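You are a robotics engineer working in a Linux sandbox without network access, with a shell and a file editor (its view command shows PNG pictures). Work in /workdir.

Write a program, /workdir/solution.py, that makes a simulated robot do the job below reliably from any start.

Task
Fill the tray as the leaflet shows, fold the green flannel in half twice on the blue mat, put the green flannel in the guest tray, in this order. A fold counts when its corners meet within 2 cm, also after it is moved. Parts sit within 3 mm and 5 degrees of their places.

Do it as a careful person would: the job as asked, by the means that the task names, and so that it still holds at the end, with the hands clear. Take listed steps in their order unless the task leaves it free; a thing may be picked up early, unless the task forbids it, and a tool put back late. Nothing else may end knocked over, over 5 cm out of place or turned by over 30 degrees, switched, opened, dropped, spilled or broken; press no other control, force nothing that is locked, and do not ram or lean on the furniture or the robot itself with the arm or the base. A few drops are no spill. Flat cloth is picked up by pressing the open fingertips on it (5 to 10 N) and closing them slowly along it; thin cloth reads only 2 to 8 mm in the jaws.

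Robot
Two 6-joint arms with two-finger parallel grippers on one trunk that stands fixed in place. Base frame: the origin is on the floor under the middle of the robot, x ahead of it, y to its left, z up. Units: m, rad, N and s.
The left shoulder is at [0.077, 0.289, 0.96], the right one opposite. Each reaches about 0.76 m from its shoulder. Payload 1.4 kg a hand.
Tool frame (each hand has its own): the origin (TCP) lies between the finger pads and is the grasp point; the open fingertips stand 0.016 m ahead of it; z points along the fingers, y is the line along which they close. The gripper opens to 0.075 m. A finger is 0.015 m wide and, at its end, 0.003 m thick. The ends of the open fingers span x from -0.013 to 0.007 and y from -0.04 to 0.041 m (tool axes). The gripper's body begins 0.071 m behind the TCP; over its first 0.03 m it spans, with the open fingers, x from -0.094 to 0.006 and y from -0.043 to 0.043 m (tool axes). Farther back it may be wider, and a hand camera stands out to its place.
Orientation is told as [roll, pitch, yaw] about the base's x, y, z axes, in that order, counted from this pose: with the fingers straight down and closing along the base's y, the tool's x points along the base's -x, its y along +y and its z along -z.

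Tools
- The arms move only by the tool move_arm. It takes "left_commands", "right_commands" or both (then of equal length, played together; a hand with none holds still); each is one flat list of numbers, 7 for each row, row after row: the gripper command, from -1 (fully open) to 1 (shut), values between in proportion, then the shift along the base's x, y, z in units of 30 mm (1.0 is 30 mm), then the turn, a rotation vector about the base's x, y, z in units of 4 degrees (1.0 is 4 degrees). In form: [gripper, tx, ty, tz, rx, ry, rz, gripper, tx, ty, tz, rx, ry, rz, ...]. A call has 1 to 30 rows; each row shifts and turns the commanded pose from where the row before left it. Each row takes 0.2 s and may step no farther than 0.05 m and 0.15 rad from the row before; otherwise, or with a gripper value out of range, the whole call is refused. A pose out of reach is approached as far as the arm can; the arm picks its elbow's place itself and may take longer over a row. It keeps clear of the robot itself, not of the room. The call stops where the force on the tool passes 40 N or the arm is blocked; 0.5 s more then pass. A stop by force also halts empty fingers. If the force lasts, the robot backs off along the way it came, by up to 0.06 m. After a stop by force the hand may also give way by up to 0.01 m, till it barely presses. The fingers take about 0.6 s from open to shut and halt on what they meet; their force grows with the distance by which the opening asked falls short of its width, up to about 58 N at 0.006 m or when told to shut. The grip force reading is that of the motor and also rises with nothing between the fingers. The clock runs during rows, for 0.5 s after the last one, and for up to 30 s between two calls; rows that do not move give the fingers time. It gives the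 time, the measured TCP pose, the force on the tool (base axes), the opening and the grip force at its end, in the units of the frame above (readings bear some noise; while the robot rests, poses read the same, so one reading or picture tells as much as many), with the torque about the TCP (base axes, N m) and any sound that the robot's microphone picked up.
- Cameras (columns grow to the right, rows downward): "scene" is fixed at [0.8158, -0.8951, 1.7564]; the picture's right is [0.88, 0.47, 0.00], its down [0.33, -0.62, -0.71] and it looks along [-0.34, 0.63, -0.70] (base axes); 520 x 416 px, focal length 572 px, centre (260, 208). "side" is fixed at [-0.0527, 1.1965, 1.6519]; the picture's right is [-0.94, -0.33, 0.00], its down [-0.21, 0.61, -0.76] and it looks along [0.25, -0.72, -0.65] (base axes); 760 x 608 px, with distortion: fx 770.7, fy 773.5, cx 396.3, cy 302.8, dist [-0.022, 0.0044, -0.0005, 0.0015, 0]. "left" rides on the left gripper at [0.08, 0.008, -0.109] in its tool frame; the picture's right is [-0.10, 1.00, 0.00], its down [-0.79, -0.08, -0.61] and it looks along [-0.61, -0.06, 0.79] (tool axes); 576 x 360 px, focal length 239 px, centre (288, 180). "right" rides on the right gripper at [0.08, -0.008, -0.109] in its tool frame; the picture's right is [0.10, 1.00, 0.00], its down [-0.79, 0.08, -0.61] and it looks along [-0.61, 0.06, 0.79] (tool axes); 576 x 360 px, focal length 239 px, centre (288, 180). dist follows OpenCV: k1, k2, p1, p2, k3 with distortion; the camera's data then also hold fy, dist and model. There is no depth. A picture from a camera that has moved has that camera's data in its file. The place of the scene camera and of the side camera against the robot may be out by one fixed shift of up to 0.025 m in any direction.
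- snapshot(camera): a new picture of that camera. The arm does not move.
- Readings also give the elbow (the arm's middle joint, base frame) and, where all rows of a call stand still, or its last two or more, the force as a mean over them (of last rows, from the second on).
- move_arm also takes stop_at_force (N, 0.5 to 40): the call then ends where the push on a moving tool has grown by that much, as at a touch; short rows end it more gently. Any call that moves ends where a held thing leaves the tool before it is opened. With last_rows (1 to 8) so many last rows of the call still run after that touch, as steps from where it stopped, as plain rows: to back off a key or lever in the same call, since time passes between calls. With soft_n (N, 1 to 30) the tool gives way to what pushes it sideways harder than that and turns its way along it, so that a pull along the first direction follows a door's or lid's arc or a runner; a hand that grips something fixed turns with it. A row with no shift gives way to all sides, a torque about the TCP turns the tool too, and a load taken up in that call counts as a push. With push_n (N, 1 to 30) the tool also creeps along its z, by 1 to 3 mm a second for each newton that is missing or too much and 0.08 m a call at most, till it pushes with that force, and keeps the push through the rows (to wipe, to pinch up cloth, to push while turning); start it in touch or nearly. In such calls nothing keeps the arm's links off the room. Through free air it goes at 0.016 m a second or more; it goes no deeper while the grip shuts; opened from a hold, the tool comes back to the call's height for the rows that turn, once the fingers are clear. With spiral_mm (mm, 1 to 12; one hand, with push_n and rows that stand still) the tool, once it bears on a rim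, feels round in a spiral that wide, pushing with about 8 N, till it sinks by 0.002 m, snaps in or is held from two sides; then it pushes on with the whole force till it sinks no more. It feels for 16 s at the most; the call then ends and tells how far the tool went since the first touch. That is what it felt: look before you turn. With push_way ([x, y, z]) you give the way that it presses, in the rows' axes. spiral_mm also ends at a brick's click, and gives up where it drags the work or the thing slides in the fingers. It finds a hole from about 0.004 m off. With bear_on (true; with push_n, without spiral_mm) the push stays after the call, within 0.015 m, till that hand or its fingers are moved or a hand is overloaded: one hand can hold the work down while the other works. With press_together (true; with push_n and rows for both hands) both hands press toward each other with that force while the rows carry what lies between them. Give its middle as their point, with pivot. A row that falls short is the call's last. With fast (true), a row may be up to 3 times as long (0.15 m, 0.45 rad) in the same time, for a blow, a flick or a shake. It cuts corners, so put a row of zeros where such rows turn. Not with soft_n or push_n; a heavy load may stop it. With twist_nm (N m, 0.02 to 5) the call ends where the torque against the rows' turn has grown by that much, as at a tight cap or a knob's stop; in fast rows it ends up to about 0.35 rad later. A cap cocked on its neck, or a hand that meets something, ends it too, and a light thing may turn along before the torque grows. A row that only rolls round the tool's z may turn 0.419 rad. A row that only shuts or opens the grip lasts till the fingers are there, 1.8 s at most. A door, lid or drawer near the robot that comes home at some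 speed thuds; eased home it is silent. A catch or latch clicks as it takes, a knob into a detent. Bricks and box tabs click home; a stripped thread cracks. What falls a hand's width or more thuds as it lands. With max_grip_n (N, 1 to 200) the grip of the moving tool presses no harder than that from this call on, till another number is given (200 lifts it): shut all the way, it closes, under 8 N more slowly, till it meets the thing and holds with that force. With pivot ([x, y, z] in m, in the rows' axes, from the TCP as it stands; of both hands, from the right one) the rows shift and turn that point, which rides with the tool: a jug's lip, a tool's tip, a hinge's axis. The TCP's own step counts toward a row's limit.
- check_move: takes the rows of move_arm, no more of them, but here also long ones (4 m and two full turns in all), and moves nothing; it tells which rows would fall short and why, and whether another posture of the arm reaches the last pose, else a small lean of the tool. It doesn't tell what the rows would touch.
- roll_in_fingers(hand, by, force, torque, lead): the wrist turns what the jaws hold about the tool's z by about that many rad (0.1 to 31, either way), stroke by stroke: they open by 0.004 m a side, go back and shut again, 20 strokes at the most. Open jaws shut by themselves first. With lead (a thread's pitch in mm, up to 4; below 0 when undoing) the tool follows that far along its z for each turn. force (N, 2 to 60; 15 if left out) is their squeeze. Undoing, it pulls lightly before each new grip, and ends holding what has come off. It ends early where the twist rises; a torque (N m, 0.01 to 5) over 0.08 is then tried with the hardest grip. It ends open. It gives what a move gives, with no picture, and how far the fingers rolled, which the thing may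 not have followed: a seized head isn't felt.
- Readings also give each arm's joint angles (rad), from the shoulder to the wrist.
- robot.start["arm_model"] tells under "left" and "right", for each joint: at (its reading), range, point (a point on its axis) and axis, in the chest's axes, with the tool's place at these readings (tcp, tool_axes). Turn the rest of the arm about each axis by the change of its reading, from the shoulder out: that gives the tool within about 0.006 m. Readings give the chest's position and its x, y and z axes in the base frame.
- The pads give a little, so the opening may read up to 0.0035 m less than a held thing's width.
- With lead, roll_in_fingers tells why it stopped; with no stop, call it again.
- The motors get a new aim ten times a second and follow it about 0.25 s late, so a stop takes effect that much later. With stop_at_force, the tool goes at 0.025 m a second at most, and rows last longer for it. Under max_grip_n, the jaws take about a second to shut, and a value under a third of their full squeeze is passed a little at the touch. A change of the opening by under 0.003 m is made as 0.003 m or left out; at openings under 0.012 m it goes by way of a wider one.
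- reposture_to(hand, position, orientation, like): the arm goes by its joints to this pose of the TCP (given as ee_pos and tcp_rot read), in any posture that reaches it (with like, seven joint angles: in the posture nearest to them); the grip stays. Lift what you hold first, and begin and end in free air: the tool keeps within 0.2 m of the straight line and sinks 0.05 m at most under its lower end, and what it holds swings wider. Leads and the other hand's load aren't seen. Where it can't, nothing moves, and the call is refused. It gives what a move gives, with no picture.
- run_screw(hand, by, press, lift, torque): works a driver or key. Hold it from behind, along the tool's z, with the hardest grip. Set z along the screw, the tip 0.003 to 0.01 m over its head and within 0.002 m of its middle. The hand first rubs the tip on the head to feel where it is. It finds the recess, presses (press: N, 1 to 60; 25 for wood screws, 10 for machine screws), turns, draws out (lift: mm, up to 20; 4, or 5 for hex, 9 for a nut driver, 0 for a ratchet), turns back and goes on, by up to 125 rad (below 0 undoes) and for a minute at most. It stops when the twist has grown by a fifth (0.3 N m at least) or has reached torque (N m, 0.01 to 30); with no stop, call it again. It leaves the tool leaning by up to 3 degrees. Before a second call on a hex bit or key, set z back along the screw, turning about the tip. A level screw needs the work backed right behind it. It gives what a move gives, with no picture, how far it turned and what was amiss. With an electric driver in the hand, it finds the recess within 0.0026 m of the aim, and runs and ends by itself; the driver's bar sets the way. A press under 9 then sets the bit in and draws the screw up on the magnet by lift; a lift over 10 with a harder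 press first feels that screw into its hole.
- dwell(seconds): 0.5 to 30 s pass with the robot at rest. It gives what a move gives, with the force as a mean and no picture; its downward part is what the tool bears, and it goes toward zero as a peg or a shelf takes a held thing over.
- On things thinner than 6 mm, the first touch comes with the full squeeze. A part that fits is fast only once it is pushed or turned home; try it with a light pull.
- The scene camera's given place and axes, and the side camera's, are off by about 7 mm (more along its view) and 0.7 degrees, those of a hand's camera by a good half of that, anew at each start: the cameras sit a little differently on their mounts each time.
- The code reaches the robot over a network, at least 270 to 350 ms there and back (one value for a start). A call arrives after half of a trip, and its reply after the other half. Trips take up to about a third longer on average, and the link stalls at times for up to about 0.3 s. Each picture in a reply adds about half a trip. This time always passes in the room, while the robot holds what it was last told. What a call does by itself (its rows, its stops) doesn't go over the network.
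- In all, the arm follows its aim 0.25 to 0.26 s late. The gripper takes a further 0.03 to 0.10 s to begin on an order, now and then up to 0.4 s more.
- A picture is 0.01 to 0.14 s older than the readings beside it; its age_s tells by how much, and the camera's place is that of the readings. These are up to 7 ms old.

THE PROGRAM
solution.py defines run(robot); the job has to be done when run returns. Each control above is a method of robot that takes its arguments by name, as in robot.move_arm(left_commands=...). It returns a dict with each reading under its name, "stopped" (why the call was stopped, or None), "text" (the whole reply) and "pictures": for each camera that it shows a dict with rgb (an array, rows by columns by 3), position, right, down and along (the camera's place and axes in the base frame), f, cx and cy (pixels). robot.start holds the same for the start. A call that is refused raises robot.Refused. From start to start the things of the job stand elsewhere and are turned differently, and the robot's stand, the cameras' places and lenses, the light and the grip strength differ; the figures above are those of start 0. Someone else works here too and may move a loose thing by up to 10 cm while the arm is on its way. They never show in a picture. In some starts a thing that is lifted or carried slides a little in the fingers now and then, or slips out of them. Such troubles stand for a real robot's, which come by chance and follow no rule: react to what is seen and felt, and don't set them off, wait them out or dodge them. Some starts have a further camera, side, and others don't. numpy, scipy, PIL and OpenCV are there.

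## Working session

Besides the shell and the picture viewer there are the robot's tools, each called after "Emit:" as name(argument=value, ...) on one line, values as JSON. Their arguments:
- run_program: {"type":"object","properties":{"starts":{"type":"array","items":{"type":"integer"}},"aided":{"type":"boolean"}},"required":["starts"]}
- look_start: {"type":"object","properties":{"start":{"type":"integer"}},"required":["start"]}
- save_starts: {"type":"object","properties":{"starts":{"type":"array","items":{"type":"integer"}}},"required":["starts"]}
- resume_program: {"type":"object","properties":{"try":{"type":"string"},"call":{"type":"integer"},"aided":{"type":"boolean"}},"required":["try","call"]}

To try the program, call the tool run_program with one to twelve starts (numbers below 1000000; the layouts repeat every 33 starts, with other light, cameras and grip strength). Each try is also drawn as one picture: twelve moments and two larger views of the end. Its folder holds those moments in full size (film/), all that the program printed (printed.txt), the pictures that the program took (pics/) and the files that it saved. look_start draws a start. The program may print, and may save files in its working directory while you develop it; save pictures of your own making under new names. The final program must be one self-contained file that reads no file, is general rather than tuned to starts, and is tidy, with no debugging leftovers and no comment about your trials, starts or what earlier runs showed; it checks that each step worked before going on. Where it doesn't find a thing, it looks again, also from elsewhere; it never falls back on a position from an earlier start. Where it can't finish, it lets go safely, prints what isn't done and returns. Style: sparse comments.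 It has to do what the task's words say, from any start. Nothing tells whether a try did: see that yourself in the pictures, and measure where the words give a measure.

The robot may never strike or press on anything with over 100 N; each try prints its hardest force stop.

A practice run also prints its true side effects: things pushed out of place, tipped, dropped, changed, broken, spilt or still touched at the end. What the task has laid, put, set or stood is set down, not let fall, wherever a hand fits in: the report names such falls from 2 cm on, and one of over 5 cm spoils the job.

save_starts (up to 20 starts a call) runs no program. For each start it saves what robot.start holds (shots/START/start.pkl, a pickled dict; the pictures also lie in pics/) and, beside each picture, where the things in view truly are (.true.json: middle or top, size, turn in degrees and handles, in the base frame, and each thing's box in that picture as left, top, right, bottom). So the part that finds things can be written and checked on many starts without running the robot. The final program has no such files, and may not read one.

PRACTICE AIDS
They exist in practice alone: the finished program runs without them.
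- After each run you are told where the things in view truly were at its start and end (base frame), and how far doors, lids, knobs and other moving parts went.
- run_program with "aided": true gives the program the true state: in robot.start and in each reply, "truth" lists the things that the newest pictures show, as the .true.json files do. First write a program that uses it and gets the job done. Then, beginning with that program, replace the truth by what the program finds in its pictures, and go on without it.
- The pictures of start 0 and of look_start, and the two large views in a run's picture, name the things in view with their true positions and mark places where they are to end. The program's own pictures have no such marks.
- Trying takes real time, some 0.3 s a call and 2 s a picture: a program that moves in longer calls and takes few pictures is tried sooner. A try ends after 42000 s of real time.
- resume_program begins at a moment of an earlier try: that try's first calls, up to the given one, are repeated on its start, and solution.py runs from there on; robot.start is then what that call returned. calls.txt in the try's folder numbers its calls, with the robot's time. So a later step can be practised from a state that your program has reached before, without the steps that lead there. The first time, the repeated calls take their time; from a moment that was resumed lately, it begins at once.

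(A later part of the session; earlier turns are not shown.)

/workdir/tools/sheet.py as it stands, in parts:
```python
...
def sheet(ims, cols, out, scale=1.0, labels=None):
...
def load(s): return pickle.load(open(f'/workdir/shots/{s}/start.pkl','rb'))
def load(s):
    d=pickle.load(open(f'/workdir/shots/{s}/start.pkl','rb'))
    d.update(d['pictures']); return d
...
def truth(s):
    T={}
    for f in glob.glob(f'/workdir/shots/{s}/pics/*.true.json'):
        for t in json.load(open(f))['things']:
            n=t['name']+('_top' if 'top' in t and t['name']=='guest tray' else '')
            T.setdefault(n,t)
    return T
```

```bash
cd /workdir; cat src/outline.py src/cloth.py
```

```text
# ---------------------------------------------------------------- seeing the flannel

SHEET = 0.31


def greenness(view):
    gr, gb = view.hues[..., 0], view.hues[..., 1]
    return np.minimum(np.minimum(gr, gb - 0.04), gr + 0.8 * gb - 0.17)


def greyness(view):
    grey = (norm(view.hues - np.float32([-0.04, 0.06])) < 0.11) | ((view.light < 0.2 * np.median(view.light)) & (greenness(view) < 0))
    return cv2.dilate(cv2.morphologyEx(grey.astype(np.uint8), cv2.MORPH_OPEN, np.ones((5, 5))), np.ones((3, 3)))


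def cloth_map(views, points):
    """For points in the room: whether the views all show flannel there, and whether none of them sees the place."""
    score = np.full(points.shape[:-1], np.inf, np.float32)
    for view in views:
        uv = view.project(points)
        seen = view.sees(uv) & (view.local(points)[..., 2] > 0.03) & (sample(greyness(view), uv) == 0)
        score = np.where(seen, np.minimum(score, sample(greenness(view), uv)), score)
    hidden = np.isinf(score)
    return cv2.morphologyEx(((score > 0) & ~hidden).astype(np.uint8), cv2.MORPH_OPEN, np.ones((3, 3))), hidden


def main_patch(mask, cell=None):
    """The biggest patch of a mask, or the fair-sized one that comes nearest to a cell."""
    count, labels, stats, _ = cv2.connectedComponentsWithStats(mask)
    areas = np.r_[0, stats[1:, cv2.CC_STAT_AREA]]
    cells = np.argwhere(areas[labels] > 150)
    if cell is None or not len(cells):
        return (labels == max(areas.argmax(), 1)).astype(np.uint8)
    return (labels == labels[tuple(cells[norm(cells - cell).argmin()])]).astype(np.uint8)


def fit_line(points):
    centre = points.mean(0)
    _, spread, axes = np.linalg.svd(points - centre, full_matrices=False)
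    return centre, axes[0] * np.sign(axes[0] @ (points[-1] - points[0])), spread[1] / np.sqrt(len(points))


def cross2(a, b):
    return a[..., 0] * b[..., 1] - a[..., 1] * b[..., 0]


def left_of(way):
    return np.array([-way[1], way[0]])


def towards(angle):
    return np.array([np.cos(angle), np.sin(angle)])


class Corner:
    """A bend of the outline, with lines fitted to its two legs."""

    def __init__(self, outline, k):
        count = len(outline.points)
        legs = [fit_line(outline.points[(k + way * np.arange(5, 24)) % count]) for way in (1, -1)]
        (a, self.first, bent_a), (b, self.second, bent_b) = legs
        self.angle = np.arctan2(cross2(self.first, self.second), self.first @ self.second) % (2 * np.pi)
        self.inward = unit(self.first + self.second)
        self.index = k
        meeting = a + self.first * cross2(b - a, self.second) / max(cross2(self.first, self.second), 0.1)
        self.blunt = norm(outline.points - meeting).min()
        self.bent = max(bent_a, bent_b)
        self.seen = not outline.hidden[(k + np.arange(-15, 16)) % count].any()
        self.square = self.seen and abs(self.angle - np.pi / 2) < 0.3 and self.blunt < 0.0095 and self.bent < 0.002
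        self.tip = meeting + 0.004 * self.inward if self.square else outline.points[k]


class Outline:
    """The flannel's outline from above, counterclockwise."""

    STEP = 0.002

    def __init__(self, world, views, height=0.005, near=None):
        self.origin = world.mat[:2] - MAT_HALF - [0.1, 0.28]
        xs, ys = (o + self.STEP * np.arange(n) for o, n in zip(self.origin, (320, 470)))
        cloth, self.unseen = cloth_map(views, np.stack(np.broadcast_arrays(xs[:, None], ys[None], TABLE + height), -1))
        patch = main_patch(cloth, None if near is None else (near - self.origin) / self.STEP)
        self.mask = ndimage.binary_fill_holes(patch).astype(np.uint8)
        self.area = self.mask.sum() * self.STEP ** 2
        self.found = self.area > 0.002
        if not self.found:
            return
        cells = max(cv2.findContours(self.mask, cv2.RETR_EXTERNAL, cv2.CHAIN_APPROX_NONE)[0], key=len)[:, 0, ::-1]
        if cross2(cells, np.roll(cells, -1, 0)).sum() < 0:
            cells = cells[::-1]
        ring = ndimage.gaussian_filter1d(self.origin + self.STEP * cells, 1.0, axis=0, mode='wrap')
        lengths = np.r_[0, np.cumsum(norm(np.roll(ring, -1, 0) - ring))]
        marks = np.arange(0, lengths[-1], self.STEP)
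        points = np.column_stack([np.interp(marks, lengths[:-1], ring[:, k], period=lengths[-1]) for k in (0, 1)])
        self.normals = unit(np.roll(points, 4, 0) - np.roll(points, -4, 0))[:, ::-1] * [-1, 1]
        self.points = points + 0.5 * self.STEP * self.normals
        self.hidden = self.lookup(ndimage.binary_dilation(self.unseen, iterations=2), self.points)
        self.inside = self.origin + self.STEP * np.argwhere(self.mask)
        self.centre = self.inside.mean(0)

    def lookup(self, grid, points):
        i, j = np.clip(np.round((points - self.origin) / self.STEP).astype(int), 0, np.array(grid.shape) - 1).T
        return grid[i, j]

    def corners(self):
        back, on = self.points - np.roll(self.points, 9, 0), np.roll(self.points, -9, 0) - self.points
        bend = np.arctan2(cross2(back, on), (back * on).sum(1))
        return [Corner(self, k) for k in np.flatnonzero((bend > 0.7) & (bend == ndimage.maximum_filter1d(bend, 21, mode='wrap')))]

    def tail(self, way):
        """The corner, else the point, that lies farthest that way; the direction from it into the cloth; whether it is a corner."""
        reach = self.points @ way
        corners = [c for c in self.corners() if c.square and c.inward @ way < -0.5 and c.tip @ way > reach.max() - 0.05]
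        if corners:
            corner = max(corners, key=lambda c: c.tip @ way)
            return corner.tip, corner.inward, True
        end = self.points[reach > reach.max() - 0.003]
        end = end[norm(end - self.points[reach.argmax()]) < 0.02].mean(0)
        return end, unit(self.inside[norm(self.inside - end) < 0.045].mean(0) - end), False

    def corner_near(self, spot, inward, within):
        """The square corner that opens that way, near a spot; or None."""
        corners = self.corners() if self.found else []
        fitting = [c for c in corners if c.square and c.inward @ unit(inward) > 0.85 and norm(c.tip - spot) < within]
        return min(fitting, key=lambda c: norm(c.tip - spot), default=None)

    def near_edge(self):
        """The right and left end of a whole edge that lies flat toward the robot, or None."""
        for right, left in itertools.permutations([c for c in self.corners() if c.square], 2):
            along = unit(left.tip - right.tip)
            ahead = -left_of(along)
            straight = ((self.points - right.tip) @ ahead).min() > -0.018
            square = min(right.inward @ unit(ahead + along), left.inward @ unit(ahead - along)) > 0.95
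            if abs(norm(left.tip - right.tip) - SHEET) < 0.018 and along[1] > 0.8 and straight and square and self.area > 0.55 * SHEET ** 2:
                return right.tip, left.tip
        return None

    def quad(self):
        """Where lines along its four sides meet: near right, far right, far left, near left."""
        yaw = wrap(np.radians(cv2.minAreaRect(self.points.astype(np.float32))[2]), np.pi / 2)
        lines = []
        for k in range(4):
            out = towards(yaw + (k - 1) * np.pi / 2)
            depth, along = self.points @ out, self.points @ left_of(out)
            middle = np.abs(along - (along.max() + along.min()) / 2) < np.ptp(along) / 2 - 0.02
            lines.append(fit_line(self.points[middle & (depth > self.centre @ out)])[:2])
        return np.array([a + u * cross2(b - a, v) / cross2(u, v) for (a, u), (b, v) in zip(lines[-1:] + lines, lines)])


# ---------------------------------------------------------------- handling the flannel

ACROSS = np.pi / 2
AHEAD, LEFT = np.array([1.0, 0.0]), np.array([0.0, 1.0])
LEAST_LEAN = {'left': 0.0, 'right': 0.35}


class Flannel:
    def __init__(self, rig):
        self.rig = rig
        self.left, self.right = rig.arms['left'], rig.arms['right']
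        self.mat_corner = rig.world.mat[:2] - MAT_HALF
        self.station = self.choose_station()
        self.picks = 0

    def choose_station(self):
        """Where the near right corner is to lie: well on the mat, yet within the right arm's reach."""
        for share in np.linspace(1, 0, 11):
            roomy = np.maximum(self.mat_corner + [0.06, 0.052], [0.295, 0.15])
            tight = np.maximum(self.mat_corner + [0.02, 0.012], [0.295, 0.1])
            spot = tight + share * (roomy - tight)
            if self.pinch_pose(self.right, spot + 0.03, ACROSS, most=0.62):
                break
        return spot

    def floor(self, xy):
        """The height of what the flannel lies on."""
        local = (xy - self.rig.world.tray[:2]) @ rz(self.rig.world.tray[2])[:2, :2]
        if np.any(np.abs(local) > TRAY_HALF):
            return TABLE
        return TABLE + (BAY_FLOOR if np.all(np.abs(local - BAY) < BAY_HALF) else TRAY_HIGH)

    def pinch_pose(self, arm, xy, heading, top=0.005, most=0.77, roll=0.0, width=0.06):
        xy = xy - 0.007 * towards(heading) * (arm is self.right)
        pose = arm.leaning(tip_pose(at(xy, self.floor(xy) + top), rz(heading) @ rx(-roll) @ DOWN), heading, most, 0.06, LEAST_LEAN[arm.hand])
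        if pose and arm.reaches(shifted(pose, 0.03 * UP), 0.02) and self.rig.clearance(arm, [arm.joints_for(pose)], width, table=False) > 0.003:
            return pose
        return None

    def pinch_along(self, arm, xy, way, top=0.005, stray=0.9):
        """A pose that closes as nearly along that way as the arm can, or None."""
        for off in sorted(np.linspace(-stray, stray, 13), key=abs):
            for heading in sorted(wrap(bearing(way) + off + np.array([ACROSS, -ACROSS])), key=lambda h: abs(wrap(h - 1.0))):
                pose = self.pinch_pose(arm, xy, heading, top)
                if pose:
                    return pose
        return None

    def hold(self, arm, tip, heading, toward=None):
        for back in np.arange(0, 1, 0.05) * np.sign(heading - facing(arm.hand, tip)):
            pose = arm.leaning(tip_pose(tip, tool_rot(heading - back, 0)), toward, least=LEAST_LEAN[arm.hand])
            if pose:
                return pose
        raise Trouble(f'the {arm.hand} arm cannot hold the flannel there')

    def rolled(self, arm, tip, heading, roll):
        """A pose that leans across the pinched ridge."""
        pose = arm.leaning(tip_pose(tip, rz(heading) @ rx(-roll) @ DOWN), heading, least=LEAST_LEAN[arm.hand])
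        if pose is None:
            raise Trouble(f'the {arm.hand} arm cannot hold the flannel there')
        return pose

    @staticmethod
    def holds(arm):
        return arm.grip > 0.99 and 0.0007 < arm.opening < 0.035

    def check_hold(self, *arms):
        if not all(map(self.holds, arms)):
            raise Trouble('the flannel is not in the fingers')

    def hover(self, arm, pose, width):
        if pose is None:
            raise Trouble(f'the {arm.hand} hand cannot pinch the flannel where it lies')
        self.rig.travel(arm, arm.leaning(shifted(pose, 0.07 * UP)) or pose, opening=width)

    def pinch(self, poses, force=7.0, shift=np.zeros(3)):
        """From hovering, press the open fingertips on the cloth and close them slowly."""
        rig = self.rig
        rig.follow({arm.hand: [shifted(pose, 0.03 * UP), shifted(pose, 0.014 * UP)] for arm, pose in poses.items()}, 0.02)
        presses = {arm: 0.7 * at(pose[0] - arm.pose[0], 0) - (0.003 + force * arm.give(pose)) * UP for arm, pose in poses.items()}
        rig.follow({arm.hand: [shifted(pose, presses[arm])] for arm, pose in poses.items()}, 0.01, rest=1)
        if not self.jaws(poses, 0, 10, shift):
            self.jaws(poses, 0, 1)
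        rig.follow({arm.hand: [shifted(pose, shift + 0.012 * UP)] for arm, pose in poses.items()}, 0.02)
        self.check_hold(*poses)

    def take(self, arm, pose, width, **options):
        self.hover(arm, pose, width)
        self.pinch({arm: pose}, **options)

    def jaws(self, arms, width, rows, shift=np.zeros(3)):
        return self.rig.send({arm.hand: [shifted(arm.aim, shift * (k + 1) / rows) for k in range(rows)] for arm in arms},
                             {arm.hand: np.linspace(arm.grip, 1 - 2 * width / JAW, rows + 1)[1:] for arm in arms})

    def move(self, tips, headings=None, pace=0.03, toward=None, **options):
        """Take the fingertips through these points, leaning as little as they may; headings are those at the end."""
        chains = {arm: np.array([tip_of(arm.aimed())] + list(points)) for arm, points in tips.items()}
        counts = np.maximum(1, np.ceil(np.max([norm(np.diff(c, axis=0)) for c in chains.values()], 0) / 0.03)).astype(int)
        paths = {}
        for arm, points in chains.items():
            R = arm.aimed()[1]
            upright = turn(cross(R[:, 2], -UP) * np.arccos(min(-R[2, 2], 1)) / max(norm(R[:2, 2]), 1e-9)) @ R
            first = bearing(-upright[:, 0])
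            steps = [a + (b - a) * (k + 1) / n for a, b, n in zip(points, points[1:], counts) for k in range(n)]
            turns = np.linspace(first, (headings or {}).get(arm, first), len(steps) + 1)[1:]
            off = turn_vec(R @ self.hold(arm, points[0], first, toward)[1].T)
            paths[arm.hand] = []
            for k, (tip, heading) in enumerate(zip(steps, turns)):
                pose = self.hold(arm, tip, heading, toward)
                eased = tip_pose(tip, turn(off * max(0, 1 - (k + 1) / 4)) @ pose[1])
                paths[arm.hand].append(eased if arm.reaches(eased, 0.01) else pose)
        return self.rig.follow(paths, pace, **options)

    def carry(self, tips, *arguments, **options):
        arrived = self.move(tips, *arguments, **options)
        self.check_hold(*tips)
        if not arrived:
            raise Trouble('the hands were stopped with the flannel')

    def let_go(self, *arms, width=0.05):
        self.jaws(arms, width, 4)
        self.move({arm: [tip_of(arm.aimed()) + 0.07 * UP] for arm in arms}, pace=0.025)

    def survey(self, height=0.005, rows=None):
        """The flannel's outline, looked at from more places if part of it is out of sight."""
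        def from_above(y):
            tip = [max(self.mat_corner[0] + 0.08, 0.3), y, TABLE + 0.26]
            self.rig.travel(self.left, self.hold(self.left, tip, ACROSS), opening=JAW)
            return self.rig.look(self.left)

        views = [from_above(y) for y in (self.mat_corner[1] + 0.06, self.station[1] + 0.21)] if rows is None else list(map(from_above, rows))
        outline = Outline(self.rig.world, views, height)
        if rows is None and (not outline.found or outline.hidden.mean() > 0.15):
            views += [from_above(self.mat_corner[1] + y) for y in (0.42, -0.13)]
            outline = Outline(self.rig.world, views, height)
        if not outline.found:
            raise Trouble('the flannel is not to be seen')
        return outline

    def both(self, path, span, headings=None, origin=None, **options):
        """Carry both hands side by side; the path gives how far ahead of the station and how high."""
        x, y = self.station + [0, 0.02] if origin is None else origin
        self.carry({arm: [[x + ahead, y + aside, TABLE + z] for ahead, z in path]
                    for arm, aside in ((self.right, 0), (self.left, span))}, headings, **options)

    # ---- spreading

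    def pick(self, outline, top_layer):
        """Pinch the flannel a hand's width from a corner or lobe: by its rim, or its top layer alone."""
        reach = norm(outline.points - outline.centre)
        lobes = np.flatnonzero(reach == ndimage.maximum_filter1d(reach, 61, mode='wrap'))
        lobes = [corner.index for corner in outline.corners() if corner.square] + list(lobes[np.argsort(-reach[lobes])])
        spots = [(k + way * 38) % len(reach) for k in lobes for way in (1, -1)]
        self.picks += 1
        for k in np.roll(spots, -(self.picks // 2 % 4)):
            spot = outline.points[k] - (0.04 if top_layer else 0.016) * outline.normals[k]
            pose = self.pinch_along(self.left, spot, outline.normals[k], 0.011 if top_layer else 0.008, 0.5)
            if pose:
                return self.take(self.left, pose, 0.058)
        raise Trouble('the flannel lies out of reach')

    def hanging_length(self):
        """How far the flannel hangs below the left fingertips, as the right hand's camera sees it."""
        arm, tip = self.right, tip_of(self.left.pose)
        way = unit(tip[:2] - arm_base('right')[:2] + [0.25, 0])
        self.rig.travel(arm, tip_pose(at(tip[:2] - 0.27 * way, TABLE + 0.27), tool_rot(bearing(way), 0.95)), opening=JAW)
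        view = self.rig.look(arm)
        self.rig.park(arm)
        side = left_of(unit(tip[:2] - view.pose[0][:2]))
        drops, offsets = np.arange(0, 0.5, 0.003), np.arange(-0.13, 0.13, 0.003)
        cloth = cloth_map([view], tip - drops[:, None, None] * UP + offsets[:, None] * at(side, 0))[0]
        rows = np.flatnonzero(main_patch(cloth).sum(1))
        if len(rows) < 20 or drops[rows[0]] > 0.2:
            raise Trouble('the flannel does not hang from the hand')
        return drops[rows[-1]] + 0.01

    def draw_out(self, start, way, length, drawn, heading=0.3):
        """Bring the hanging flannel down so that it trails behind the left hand."""
        self.carry({self.left: [at(start - 0.045 * way, TABLE + length + 0.05)]}, {self.left: heading}, rest=2)
        path = [(0.06, 0.03), (drawn + 0.07, drawn)]
        self.carry({self.left: [at(start + along * way, TABLE + length - down) for along, down in path]}, pace=0.025)

    def take_tail(self, length):
        """Trail the lowest corner onto the mat by the station and pinch it there with the right hand."""
        way, arm = towards(0.75), self.right
        start = self.station + [0.0, -0.05]
        for landing, heading in enumerate((0.3, 1.5, -0.7, 0.3)):
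            self.draw_out(start, way, length, 0.17, heading)
            for _ in range(3):
                outline = Outline(self.rig.world, [self.rig.inspect(arm, at(self.station - 0.03 * LEFT, TABLE), 0.24)], near=self.station)
                if not outline.found:
                    raise Trouble('the lowest corner is not to be seen')
                tip, inward, clean = outline.tail(-way)
                poses = [self.pinch_along(arm, tip + 0.022 * inward + more * way, inward, stray=0.75) for more in np.arange(0, 0.1, 0.015)]
                note('tail', self, tip - self.station, inward, clean, ''.join(str(int(bool(p))) for p in poses))
                if not any(poses) or not (clean or landing > 1):
                    break
                if poses[0]:
                    return self.take(arm, poses[0], 0.058)
                more = 0.015 * (np.flatnonzero([bool(pose) for pose in poses])[:3].mean() + 0.5)
                self.carry({self.left: [tip_of(self.left.aimed()) + at(more * way, 0)]}, pace=0.02)
            self.rig.park(arm)
            self.carry({self.left: [at(start + 0.12 * way, TABLE + length + 0.04)]})
            start = np.maximum(start + 0.7 * np.clip(self.station - tip, -0.06, 0.06), [0.27, self.mat_corner[1] - 0.09])
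        raise Trouble('the lowest corner did not come within reach')

    def trail(self, span, heading=ACROSS):
        """Let the cloth hang from both hands, then draw it onto the mat so that its lowest part stays behind."""
        self.both([(0.08, 0.35), (-0.03, 0.33)], span, {self.left: ACROSS, self.right: heading}, rest=2)
        self.both([(-0.025, 0.3), (0.04, 0.263), (0.19, 0.115)], span, pace=0.025)

    def put_down(self, span):
        for ahead in np.arange(0.2, 0.1, -0.02):
            pose = self.hold(self.right, at(self.station + [ahead, 0.02], TABLE + 0.022), ACROSS)
            if self.rig.clearance(self.right, [self.right.joints_for(pose)], 0.05, table=False) > 0.012:
                break
        self.both([(ahead, 0.022)], span, {self.right: ACROSS})
        self.let_go(self.left, self.right)
        self.rig.park(self.right)

    def take_apex(self):
        """Change the left hand's grip to the corner that has trailed behind."""
        left = self.left
        self.carry({left: [at(tip_of(left.aimed())[:2] + [0.05, -0.02], TABLE + 0.015)]})
        self.let_go(left)
        tip, inward, clean = self.survey(rows=[self.station[1] + 0.1]).tail(-AHEAD)
        note('apex', self, tip - self.station, inward, clean)
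        self.take(left, self.pinch_along(left, tip + 0.022 * inward, inward), 0.058)

    def spread(self, outline, top_layer):
        """Get two neighbouring corners into the hands and lay the flannel out by them."""
        left = self.left
        self.pick(outline, top_layer)
        self.carry({left: [tip_of(left.aimed()) + 0.1 * UP, at(tip_of(left.aimed()), TABLE + 0.33),
                           at(self.station + [0.04, 0.06], TABLE + 0.47)]}, {left: 0.3}, rest=2)
        length = self.hanging_length()
        note('length', self, length, top_layer)
        if length < 0.285:
            raise Trouble('no corner hangs clear')
        self.take_tail(length)
        note('tail taken', self)
        self.trail(max(length - 0.06, 0.245))
        self.take_apex()
        note('apex taken', self)
        self.trail(0.245, 0.4)
        self.put_down(0.245)

    def recover(self):
        """Lay down whatever is held, on the mat, and clear the hands."""
        left, right = self.left, self.right
        with contextlib.suppress(Trouble):
            if self.holds(left) and self.holds(right):
                span = np.clip(norm(tip_of(left.pose) - tip_of(right.pose)), 0.245, 0.34)
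                self.trail(span)
                self.put_down(span)
            elif self.holds(right):
                self.free_hand(left)
                self.rig.park(left)
                self.carry({right: [at(self.station + [0.08, 0.1], TABLE + 0.33), at(self.station + [0.03, 0.03], TABLE + 0.025)]})
            elif self.holds(left):
                self.free_hand(right)
                self.rig.park(right)
                self.carry({left: [at(tip_of(left.aimed()), max(tip_of(left.aimed())[2], TABLE + 0.3))]})
                self.draw_out(self.station + [0.02, 0.02], towards(1.0), 0.29, 0.265)
        for arm in (right, left):
            with contextlib.suppress(Trouble):
                self.free_hand(arm)
        self.rig.park(right)

    def free_hand(self, arm):
        if arm.grip > -0.3 or tip_of(arm.pose)[2] < TABLE + 0.06:
            self.let_go(arm)

    # ---- folding

    def take_near_corners(self, ends):
        """Pinch both near corners, closing across the near edge; gives the span between the hands."""
        along = unit(ends[1] - ends[0])
        ahead = -left_of(along)
        insets = {self.right: 0.018 * ahead + 0.013 * along, self.left: 0.018 * ahead - 0.013 * along}
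        poses = {}
        for (arm, inset), end in zip(insets.items(), ends):
            poses[arm] = self.pinch_along(arm, end + inset, ahead, stray=0.36)
            self.hover(arm, poses[arm], 0.055)
        for (arm, inset), end in zip(insets.items(), ends):
            corner = Outline(self.rig.world, [self.rig.look(arm)], near=end).corner_near(end, inset, 0.015)
            poses[arm] = corner and self.pinch_along(arm, corner.tip + inset, ahead, stray=0.36) or poses[arm]
        self.pinch(poses)
        return SHEET - 0.031

    def laid_corners(self, spots, within):
        """Each hand's camera finds the corner that lies below its own."""
        corners = [Outline(self.rig.world, [self.rig.look(arm)], near=spot).corner_near(spot, AHEAD + side * LEFT, within)
                   for arm, spot, side in zip((self.right, self.left), spots, (1, -1))]
        note('laid', self, [c and c.tip for c in corners])
        if None in corners or abs(norm(corners[0].tip - corners[1].tip) - SHEET) > 0.015:
            return None
        return np.array([c.tip for c in corners])

    def fold_once(self, ends):
        """Lift the near edge, lay the far half down first, and bring the held corners back onto the others."""
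        span = self.take_near_corners(ends)
        note('near taken', self)
        origin = np.array([max(self.mat_corner[0] + 0.045, 0.29), self.station[1] + 0.025])
        headings = {self.left: ACROSS, self.right: ACROSS}
        self.both([(0.08, 0.12)], span, headings, origin)
        for _ in range(3):
            self.both([(0.08, 0.32), (-0.03, 0.32)], span, headings, origin, rest=4)
            self.both([(-0.03, 0.29), (0.03, 0.264), (0.18, 0.119), (0.1, 0.09)], span, headings, origin, pace=0.025)
            below = self.laid_corners(origin + [[-0.005, -0.015], [-0.005, span + 0.014]], 0.05)
            if below is not None and abs(below[0, 0] - below[1, 0]) < 0.025:
                break
        else:
            raise Trouble('the lower half does not lie flat')
        along = unit(below[1] - below[0])
        ahead = -left_of(along)
        spots = below + TUNE['x'] * ahead + np.outer([0.013 + TUNE['yr'], -0.013 + TUNE['yl']], along)
        arms = self.right, self.left

        def glide(*path):
            self.rig.follow({arm.hand: [self.rolled(arm, at(spot + more * ahead, TABLE + z), bearing(along), 0.55) for more, z in path]
                             for arm, spot in zip(arms, spots)}, 0.015)

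        glide((0.015, 0.045), (0, 0.02))
        self.check_hold(*arms)
        note('down', self, [tip_of(arm.pose) - at(spot, TABLE) for arm, spot in zip(arms, spots)])
        self.jaws(arms, 0.022, 4)
        glide((-0.035, 0.028), (-0.04, 0.046))
        self.move({arm: [at(tip_of(arm.aimed()), TABLE + 0.09)] for arm in arms})
        return below

    def fold_again(self, quad):
        """Turn the strip's left end over onto its right end."""
        left, rig = self.left, self.rig
        ahead = unit(quad[1] - quad[0] + quad[2] - quad[3])
        along = unit(quad[0] - quad[3])
        heading = bearing(left_of(along))
        spot = quad[3] + 0.07 * unit(quad[2] - quad[3]) + TUNE['in2'] * along
        self.take(left, self.pinch_pose(left, spot, heading), TUNE['w2'], shift=at(TUNE['sh2'] * along, 0))
        note('end taken', self)

        def held(point, z, roll):
            return self.rolled(left, at(point, TABLE + z), heading, -roll)

        rig.line(left, *[held(spot + y * along, z, roll) for y, z, roll in ((TUNE['sh2'], 0.025, 0), (0.04, 0.065, 0.2), (0.08, 0.1, 0.5))], pace=0.02)
        self.check_hold(left)
        view = rig.inspect(self.right, at(quad[0] + 0.03 * ahead, TABLE), 0.25)
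        rig.park(self.right)
        corner = self.follow_corner(view, quad[0], -along, ahead)
        note('still corner', self, corner, corner - quad[0])
        end = corner + 0.07 * left_of(along) - TUNE['y2'] * along
        path = ((-0.107, 0.115, 0.8), (-0.052, 0.095, 1.0), (-0.012, 0.06, 1.05), (0, 0.036, 1.05))
        rig.line(left, *[held(end + y * along, z, roll) for y, z, roll in path], pace=0.018)
        self.check_hold(left)
        note('down2', self, tip_of(left.pose) - at(end, TABLE))
        self.jaws([left], 0.035, 4)
        rig.line(left, held(end + 0.028 * along, 0.036, 0.95), held(end + 0.062 * along, 0.045, 0.85), pace=0.01)
        rig.line(left, held(end + 0.07 * along, 0.11, 0.4), pace=0.02)

    def follow_corner(self, view, corner, along, ahead):
        """Where the two edges that met near this corner meet now."""
        outline = Outline(self.rig.world, [view], 0.008, near=corner)
        points = outline.points - corner if outline.found else np.zeros((0, 2))
        u, v = points @ along, points @ ahead
        ends, sides = u[(u < 0.04) & (v > 0.015) & (v < 0.06)], v[(v < 0.03) & (u > 0.03) & (u < 0.08)]
        if min(len(ends), len(sides)) < 10:
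            raise Trouble('the strip has shifted')
        return corner + np.median(ends) * along + np.median(sides) * ahead

    def stow(self, quad):
        """Lift the folded flannel by its spine and lay it in the tray's bay."""
        left = self.left
        ahead = unit(quad[2] - quad[3])
        outward = left_of(ahead)
        spot = (quad[2] + quad[3]) / 2 - 0.025 * outward
        pose = self.pinch_pose(left, spot, bearing(ahead), 0.011, roll=0.2)
        self.take(left, pose, JAW, force=8.0, shift=at(-TUNE['sh3'] * outward, 0))
        note('spine taken', self)
        self.carry({left: [at(spot - along * outward, TABLE + z) for along, z in ((TUNE['sh3'], 0.045), (0.06, 0.12), (0.08, 0.18))]}, pace=0.02)
        tray = self.rig.world.tray
        path = ((-0.085, 0.18), (-0.085, 0.14), (-0.04, 0.122), (0.02, 0.07), (0.05, 0.03))
        points = carry(flat_pose(tray), [(BAY[0], TUNE['flip'] * y, z) for y, z in path])
        self.carry({left: points[:1]}, {left: tray[2]}, pace=0.025, toward=tray[2] - ACROSS, rest=2)
        note('over bay', self)
        self.carry({left: points[1:]}, pace=0.015, toward=tray[2] - ACROSS)
        self.let_go(left, width=0.06)
```

```bash
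cd /workdir; cat src/dev.py src/z0.py src/z5.py; ls tools; cat tools/env.py tools/vw.py tools/sheet.py; ls runs | tail -30
```

```text
# ---- development hooks
import pickle, time, traceback, atexit
np.set_printoptions(precision=4, suppress=True, linewidth=170)
LOG = []
def say(*a):
    with open('say.txt', 'a') as f: print(f'[{DEV["n"]} {DEV["t"]:.0f}s]', *a, file=f)
DEV = dict(n=0, t=0.0, truth=None, views=0)
_call, _picture, _place = Rig.call, Rig.picture, Rig.place_view
def call_(self, control, **kw):
    r = _call(self, control, **kw); DEV['n'] += 1; DEV['t'] = r['t']; DEV['text'] = r['text']
    if r['stopped'] or 'out of reach' in r['text']:
        say('STOP', r['stopped'], [l for l in r['text'].split('\n') if 'reach' in l])
    return r
class Spy:
    def __init__(s, robot): s.r = robot; s.start = robot.start; s.Refused = robot.Refused; DEV['truth'] = robot.start.get('truth')
    def __getattr__(s, n): return getattr(s.r, n)
    def snapshot(s, camera):
        r = s.r.snapshot(camera=camera); DEV['n'] += 1; DEV['truth'] = r.get('truth'); return r
def picture_(self, camera):
    v = _picture(self, camera); v.n = DEV['n']; v.truth = DEV['truth']; v.camera = camera
    if camera not in self.arms: keep(v)
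    return v
def keep(v):
    d = {k: w for k, w in v.__dict__.items() if k not in ('colour', 'light', 'blue', 'rgb', 'free', 'hues')}
    d['png'] = cv2.imencode('.png', v.rgb)[1]
    with open('views.pkl', 'ab') as f: pickle.dump(d, f)
def place_(self, v):
    _place(self, v); v.world = (self.world.tray.copy(), self.world.mat.copy()); v.cast = np.median(self.casts[v.camera], 0) if self.casts.get(v.camera) else np.zeros(2); keep(v); return v
Rig.call, Rig.picture, Rig.place_view = call_, picture_, place_
def true_of(name):
    return next((t for t in DEV['truth'] or [] if t['name'] == name and 'centre' in t), None)
_run = run
def run(robot):
    t = time.process_time()
    try: _run(Spy(robot))
    except Exception:
        say(traceback.format_exc())
    say('cpu', time.process_time() - t)

def save_rig(rig, extra=None):
    robot, rig.robot = rig.robot, None
    def plain(o):
        if isinstance(o, (Rig, Arm, World, View)): return ('@', type(o).__name__, {k: plain(v) for k, v in o.__dict__.items()})
        if isinstance(o, dict): return {k: plain(v) for k, v in o.items()}
        if isinstance(o, list): return [plain(v) for v in o]
        return o
    pickle.dump((plain(rig), extra, DEV['n']), open(f'rig_{DEV["n"]}.pkl', 'wb'))
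    rig.robot = robot
def load_rig(robot, path):
    def rich(o):
        if isinstance(o, tuple) and len(o) == 3 and isinstance(o[0], str) and o[0] == '@':
            x = object.__new__(globals()[o[1]]); x.__dict__.update({k: rich(v) for k, v in o[2].items()}); return x
        if isinstance(o, dict): return {k: rich(v) for k, v in o.items()}
        if isinstance(o, list): return [rich(v) for v in o]
        return o
    rig, extra, DEV['n'] = pickle.load(open(path, 'rb'))
    rig = rich(rig); rig.robot = robot
    return rig, extra
def mine(rig, p):
    """true point -> my frame"""
    t = DEV['tray']
    return np.asarray(p, float) + at(rig.world.tray[:2] - t[:2], 0)

def flannel(): return true_of('green flannel')
def tell(tag=''):
    t = flannel()
    say(tag, t and {k: t[k] for k in ('centre', 'own_corners', 'top_z', 'lies_open') if k in t})
def begin(robot):
    rig = Rig(robot)
    for t in robot.start.get('truth') or []:
        if t['name'] == 'blue mat': DEV['tray'] = np.array(t.get('top', t.get('centre'))) - [0.025, 0.425, 0]
    rig.first = get_bearings(rig); rig.first = None
    say('world', rig.world.tray, rig.world.mat, DEV.get('tray'))
    return rig
def corners(rig): return np.array([mine(rig, c) for c in flannel()['own_corners']])
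def mm(a):
    if isinstance(a, (list, tuple)): return '[' + ' '.join(mm(b) for b in a) + ']'
    if isinstance(a, np.ndarray): return '(' + ','.join(mm(b) for b in a) + ')'
    return '%.0f' % (a * 1000) if isinstance(a, float) else str(a)
def note(tag, f, *a):
    rig = f.rig
    if 'taken' in tag or tag in ('down', 'down2', 'over bay'): rig.picture('scene')
    out = [tag] + [mm(b) for b in a]
    if flannel():
        c = corners(rig); out += ['| T', mm(c - [0, 0, TABLE]), 'open', flannel().get('lies_open')]
        DEV.setdefault('log', []).append((tag, a, c, {h: (arm.pose, arm.opening) for h, arm in rig.arms.items()}))
        pickle.dump(DEV['log'], open('notes.pkl', 'wb'))
        for arm in rig.arms.values():
            if arm.grip > .9:
                d = c - tip_of(arm.pose); k = norm(d).argmin(); out += ['|', arm.hand[0], k, mm(d[k]), 'w%.1f' % (arm.opening * 1000)]
    say(*out)
def spread_of(rig):
    c = corners(rig)[:, :2]
    return mm(np.array([norm(c[i] - c[j]) for i, j in ((0, 1), (1, 2), (2, 3), (3, 0), (0, 2), (1, 3))]))
def resume(robot, path):
    rig, DEV['tray'] = load_rig(robot, '/workdir/runs/' + path)
    return rig

TUNE = dict(x=0.033, yr=-0.003, yl=-0.012, y2=0.042, in2=0.02, w2=0.06, sh2=0.0, sh3=0.0, flip=1)
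def offsets(rig, ids):
    c = corners(rig)[ids]
    return mm(c[1:, :2] - c[0, :2]), 'z', mm(c[:, 2] - TABLE), 'max', mm(norm(c[:, None, :2] - c[:, :2]).max())
def closeups(f, spot, tag):
    for arm, leans in ((f.left, (0.0, 1.2)), (f.right, (0.3, 1.2))):
        with contextlib.suppress(Trouble):
            v = f.rig.inspect(arm, at(spot, TABLE + 0.01), 0.18, leans); say('closeup', tag, v.n)
        if arm is f.left: f.rig.park(arm)
    f.rig.park(f.right)
def run(robot):
    rig = begin(robot); f = Flannel(rig)
    rng = np.random.default_rng(int(rig.world.tray[0] * 1e6))
    say('station', f.station, f.mat_corner)
    top, tries = False, 0
    while DEV['t'] < 1150:
        try:
            o = f.survey(); ends = o.near_edge(); note('SURVEY', f, ends, o.area / SHEET ** 2)
            if ends is None or tries > 1:
                was, tries = top, 0
                top = not top and o.area < 0.55 * SHEET ** 2
                f.spread(o, was and o.area < 0.55 * SHEET ** 2); continue
            tries += 1
            TUNE.update(sh2=rng.choice([0, 0.026]), sh3=rng.choice([0, 0.03]), flip=rng.choice([1, 1, -1]))
            say('TUNE', {k: float(TUNE[k]) for k in ('sh2', 'sh3', 'flip')})
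            save_rig(rig, DEV['tray'])
            below = f.fold_once(ends)
            top, tries = True, 2
            held = [a for a in DEV['log'] if a[0] == 'down'][-1]
            T, T2 = (norm(held[2] - tip_of(held[3][h][0])).argmin() for h in ('right', 'left'))
            ids = [(2 * T - T2) % 4, T, (2 * T2 - T) % 4, T2]
            rig.look(f.right); rig.look(f.left); rig.park(f.right)
            o = f.survey(0.008); q = o.quad(); c = corners(rig)[ids]
            note('FOLD1', f, q); say('F1 T-B', mm(c[1] - c[0]), "T'-B'", mm(c[3] - c[2]), 'B moved', mm(c[[0, 2], :2] - below))
            save_rig(rig, DEV['tray'])
            f.fold_again(q)
            o = f.survey(0.014, f.station[1] + np.array([-0.05, 0.09])); q = o.quad(); note('FOLD2', f, q); say("F2 T,B',T'", *offsets(rig, ids))
            closeups(f, q[0], 'F2')
            save_rig(rig, DEV['tray'])
            f.stow(q)
            o = f.survey(0.022, rig.world.tray[1] + np.array([-0.1, 0.02])); q = o.quad(); note('STOWED', f, q - (rig.world.tray[:2] + BAY)); say("F3 T,B',T'", *offsets(rig, ids))
            closeups(f, q[0 if TUNE['flip'] > 0 else 3], 'F3')
        except Trouble as e:
            note('TROUBLE', f, str(e), [t.name for t in traceback.extract_tb(e.__traceback__)[1:4]]); f.recover()
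c1.py
c2.py
c3.py
c4.py
c5.py
crop.py
env.py
f1.py
f2.py
f3.py
fake.py
g1.py
g2.py
g3.py
k1.py
k2.py
kin0.py
n1.py
n2.py
n3.py
n4.py
r1.py
r10.py
r11.py
r12.py
r13.py
r2.py
r3.py
r4.py
r5.py
r6.py
r7.py
r8.py
r9.py
sheet.py
short.py
t1.py
t10.py
t11.py
t12.py
t13.py
t2.py
t3.py
t4.py
t5.py
t6.py
t7.py
t8.py
t9.py
vw.py
import sys; sys.path[:0]=['/workdir/tools']
from sheet import *
def use(*names):
    g=sys._getframe(1).f_globals
    for n in names: exec(compile(open(f'/workdir/src/{n}.py').read(),f'/workdir/src/{n}.py','exec'),g)
np.set_printoptions(precision=4,suppress=True,linewidth=170)
def ortho(v,x0,x1,y0,y1,z,res,img=None):
    xs=np.arange(x1,x0,-res); ys=np.arange(y1,y0,-res)
    P=np.stack(np.broadcast_arrays(xs[:,None],ys[None],z),-1)
    uv=v.project(P).astype(np.float32)
    return cv2.remap(v.rgb if img is None else img,uv,None,cv2.INTER_CUBIC)
from env import *
use('kin','cam','world')
def views(run):
    out=[]
    with open((glob.glob(f'/workdir/runs/{run}/views.pkl') or glob.glob(f'/workdir/runs/{run}*/views.pkl'))[0],'rb') as f:
        while True:
            try: d=pickle.load(f)
            except EOFError: break
            v=object.__new__(View); v.__dict__.update(d); v.rgb=cv2.imdecode(d['png'],1)
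            v.colour = v.rgb.astype(np.float32) + 4
            v.light = v.colour[..., 0] + v.colour[..., 1]
            v.blue = (v.colour[..., 2] - v.colour[..., 0]) / (1.5 * np.percentile(v.colour[::4, ::4], 75))
            v.free = np.ones(v.rgb.shape[:2], np.uint8)
            logs=np.log(cv2.GaussianBlur(v.colour,(0,0),0.8)); v.hues=(logs[...,1:2]-logs[...,::2]-getattr(v,'cast',0)).astype(np.float32)
            if hasattr(v,'mount'): v.mask_gripper(v.mount,v.opening)
            out.append(v)
    return out
def tile(v,w=400,h=260):
    im=v.rgb
    if v.camera in('scene','side'):
        t=[t for t in v.truth or [] if t['name']=='green flannel']
        c=v.project(np.array(t[0]['centre']) if t else np.array([.38,.33,.8]))
        s=0.5*v.focal[0]/norm(v.pose[0]-[.38,.33,.8])/h*1.1
        return cv2.warpAffine(im,np.array([[s,0,c[0]-s*w/2],[0,s,c[1]-s*h/2]]),(w,h),flags=cv2.WARP_INVERSE_MAP|cv2.INTER_CUBIC)
    return cv2.resize(im,(w,round(w*360/576)),interpolation=cv2.INTER_AREA)
if __name__=='__main__':
    V=views(sys.argv[1])
    if ',' in sys.argv[2]: ns=[int(n) for n in sys.argv[2].split(',') if n]; V=[v for v in V if v.n in ns]
    else:
        lo,hi=int(sys.argv[2]),int(sys.argv[3])
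        cams=sys.argv[4].split(',') if len(sys.argv)>4 else None
        V=[v for v in V if lo<=v.n<=hi and (cams is None or v.camera in cams)]
    V=V[:24]
    sheet([tile(v) for v in V],min(4,len(V)),'/workdir/v/a.png',1,[f'{v.n} {v.camera}' for v in V]); print([v.n for v in V])
import sys, pickle, numpy as np, cv2
def sheet(ims, cols, out, scale=1.0, labels=None):
    ims=[cv2.resize(i,None,fx=scale,fy=scale,interpolation=cv2.INTER_CUBIC if scale>1 else cv2.INTER_AREA) if scale!=1 else i.copy() for i in ims]
    h=max(i.shape[0] for i in ims); w=max(i.shape[1] for i in ims)
    rows=(len(ims)+cols-1)//cols
    S=np.zeros((rows*h,cols*w,3),np.uint8)
    for k,i in enumerate(ims):
        if i.ndim==2: i=np.dstack([i]*3)
        i=np.ascontiguousarray(i)
        if labels is not None: cv2.putText(i,str(labels[k]),(4,16),cv2.FONT_HERSHEY_SIMPLEX,0.55,(255,255,0),2)
        S[k//cols*h:k//cols*h+i.shape[0],k%cols*w:k%cols*w+i.shape[1]]=i
    cv2.imwrite(out,S[...,::-1])
def load(s): return pickle.load(open(f'/workdir/shots/{s}/start.pkl','rb'))
def load(s):
    d=pickle.load(open(f'/workdir/shots/{s}/start.pkl','rb'))
    d.update(d['pictures']); return d
import json,glob
def truth(s):
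    T={}
    for f in glob.glob(f'/workdir/shots/{s}/pics/*.true.json'):
        for t in json.load(open(f))['things']:
            n=t['name']+('_top' if 'top' in t and t['name']=='guest tray' else '')
            T.setdefault(n,t)
    return T
021_start10
021_start2
022_start0
022_start1
022_start10
022_start11
022_start15
022_start18
022_start2
022_start27
022_start31
022_start4
022_start5
022_start8
023_start0
023_start10
023_start16
023_start18
023_start2
023_start4
023_start6
023_start9
024_start0
024_start10
024_start15
024_start18
024_start2
024_start31
024_start4
024_start5
```

```bash
cd /workdir/tools; python3 -c "
from env import *
T=truth(0)
for k,v in T.items(): print(k, {a:b for a,b in v.items() if a not in ('name',)})
"; ls ../start0/pics; cat ../start0/pics/000_left.json
```

```text
green mini bottle {'centre': [0.665, -0.061, 0.781], 'size': [0.03, 0.03, 0.082], 'yaw': 22.0, 'tilt': 0, 'foot_top_z': [0.74, 0.822], 'box': [268, 151, 285, 190]}
orange mini bottle {'centre': [0.614, -0.189, 0.781], 'size': [0.03, 0.03, 0.082], 'yaw': -105.0, 'tilt': 0, 'foot_top_z': [0.74, 0.822], 'box': [315, 127, 329, 165]}
pink mini bottle {'centre': [0.569, -0.277, 0.781], 'size': [0.03, 0.03, 0.082], 'yaw': 121.0, 'tilt': 0, 'foot_top_z': [0.74, 0.822], 'box': [348, 121, 362, 150]}
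mini toothpaste {'centre': [0.668, -0.148, 0.782], 'size': [0.028, 0.024, 0.084], 'yaw': 118.0, 'tilt': 0, 'foot_top_z': [0.74, 0.824], 'box': [287, 130, 299, 169]}
teal dish {'centre': [0.326, -0.172, 0.749], 'size': [0.078, 0.054, 0.018], 'yaw': -90.0, 'tilt': 0, 'foot_top_z': [0.74, 0.758], 'box': [426, 171, 458, 195]}
lilac soap {'centre': [0.413, -0.186, 0.751], 'size': [0.058, 0.036, 0.022], 'yaw': -32.0, 'tilt': 0, 'foot_top_z': [0.74, 0.762], 'box': [399, 163, 419, 184]}
china pot {'centre': [0.439, -0.294, 0.762], 'size': [0.048, 0.048, 0.045], 'yaw': -32.0, 'tilt': 0, 'foot_top_z': [0.74, 0.785], 'box': [401, 132, 422, 158]}
red votive candle {'centre': [0.5, -0.188, 0.754], 'size': [0.038, 0.038, 0.027], 'yaw': 49.0, 'tilt': 0, 'foot_top_z': [0.74, 0.767], 'box': [361, 156, 378, 175]}
bamboo lid {'centre': [0.354, -0.287, 0.753], 'size': [0.048, 0.048, 0.027], 'yaw': 105.0, 'tilt': 0, 'foot_top_z': [0.74, 0.767], 'box': [435, 149, 456, 165]}
green flannel {'centre': [0.51, 0.286, 0.764], 'corners': [[0.446, 0.427, 0.744], [0.466, 0.184, 0.751], [0.554, 0.227, 0.76], [0.476, 0.428, 0.751]], 'top_z': 0.802, 'own_corners': [[0.596, 0.283, 0.748], [0.507, 0.253, 0.743], [0.554, 0.227, 0.76], [0.446, 0.427, 0.744]], 'lies_open': 0.22, 'box': [216, 250, 318, 358]}
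blue mat {'top': [0.48, 0.425, 0.74], 'size': [0.56, 0.42], 'yaw': 90.0}
guest tray_top {'top': [0.398, 0.0, 0.748], 'size': [0.2, 0.2], 'yaw': -90.0}
guest tray {'centre': [0.455, 0.0, 0.754], 'size': [0.216, 0.33, 0.028], 'yaw': -90.0, 'tilt': 0, 'foot_top_z': [0.74, 0.768], 'box': [259, 168, 450, 267]}
000_left.json
000_left.png
000_right.json
000_right.png
000_scene.json
000_scene.png
000_side.json
000_side.png
{"position": [0.2397, 0.1067, 1.069], "right": [0.1009, 0.9949, 0.0015], "down": [0.7802, -0.08, 0.6204], "along": [0.6174, -0.0614, -0.7843], "f": 239.3, "cx": 288.0, "cy": 180.0, "age_s": 0.02}
```

```bash
cd /workdir/tools; python3 -c "
from env import *
L=pickle.load(open('../runs/005_start15/log.pkl','rb'))
print(type(L), len(L), L[15].keys() if isinstance(L[15],dict) else [type(x) for x in L[15]])
"; ls ../runs/005_start15 ../runs/005_start15/pics | head -60
```

```text
<class 'list'> 26 dict_keys(['cam', 'tag', 'pic', 'truth', 'read', 'cmd'])
../runs/005_start15:
calls.txt
film
film.png
log.pkl
pics
printed.txt
say.txt
solution.py

../runs/005_start15/pics:
000_left.json
000_left.png
000_right.json
000_right.png
000_scene.json
000_scene.png
000_side.json
000_side.png
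005_left.json
005_left.png
007_left.json
007_left.png
010_left.json
010_left.png
012_left.json
012_left.png
015_left.json
015_left.png
017_right.json
017_right.png
020_right.json
020_right.png
022_right.json
022_right.png
025_right.json
025_right.png
027_right.json
027_right.png
031_left.json
031_left.png
034_left.json
034_left.png
038_right.json
038_right.png
041_right.json
041_right.png
043_right.json
043_right.png
047_right.json
047_right.png
049_right.json
049_right.png
052_right.json
052_right.png
054_right.json
054_right.png
057_right.json
057_right.png
059_right.json
```

```bash
cd /workdir/tools; python3 -c "
from env import *
L=pickle.load(open('../runs/005_start15/log.pkl','rb'))
sheet([L[k]['pic']['rgb'] for k in range(15,24)],3,'../v/a.png',1,[L[k]['tag'] for k in range(15,24)])
"
```

```text
(no output)
```

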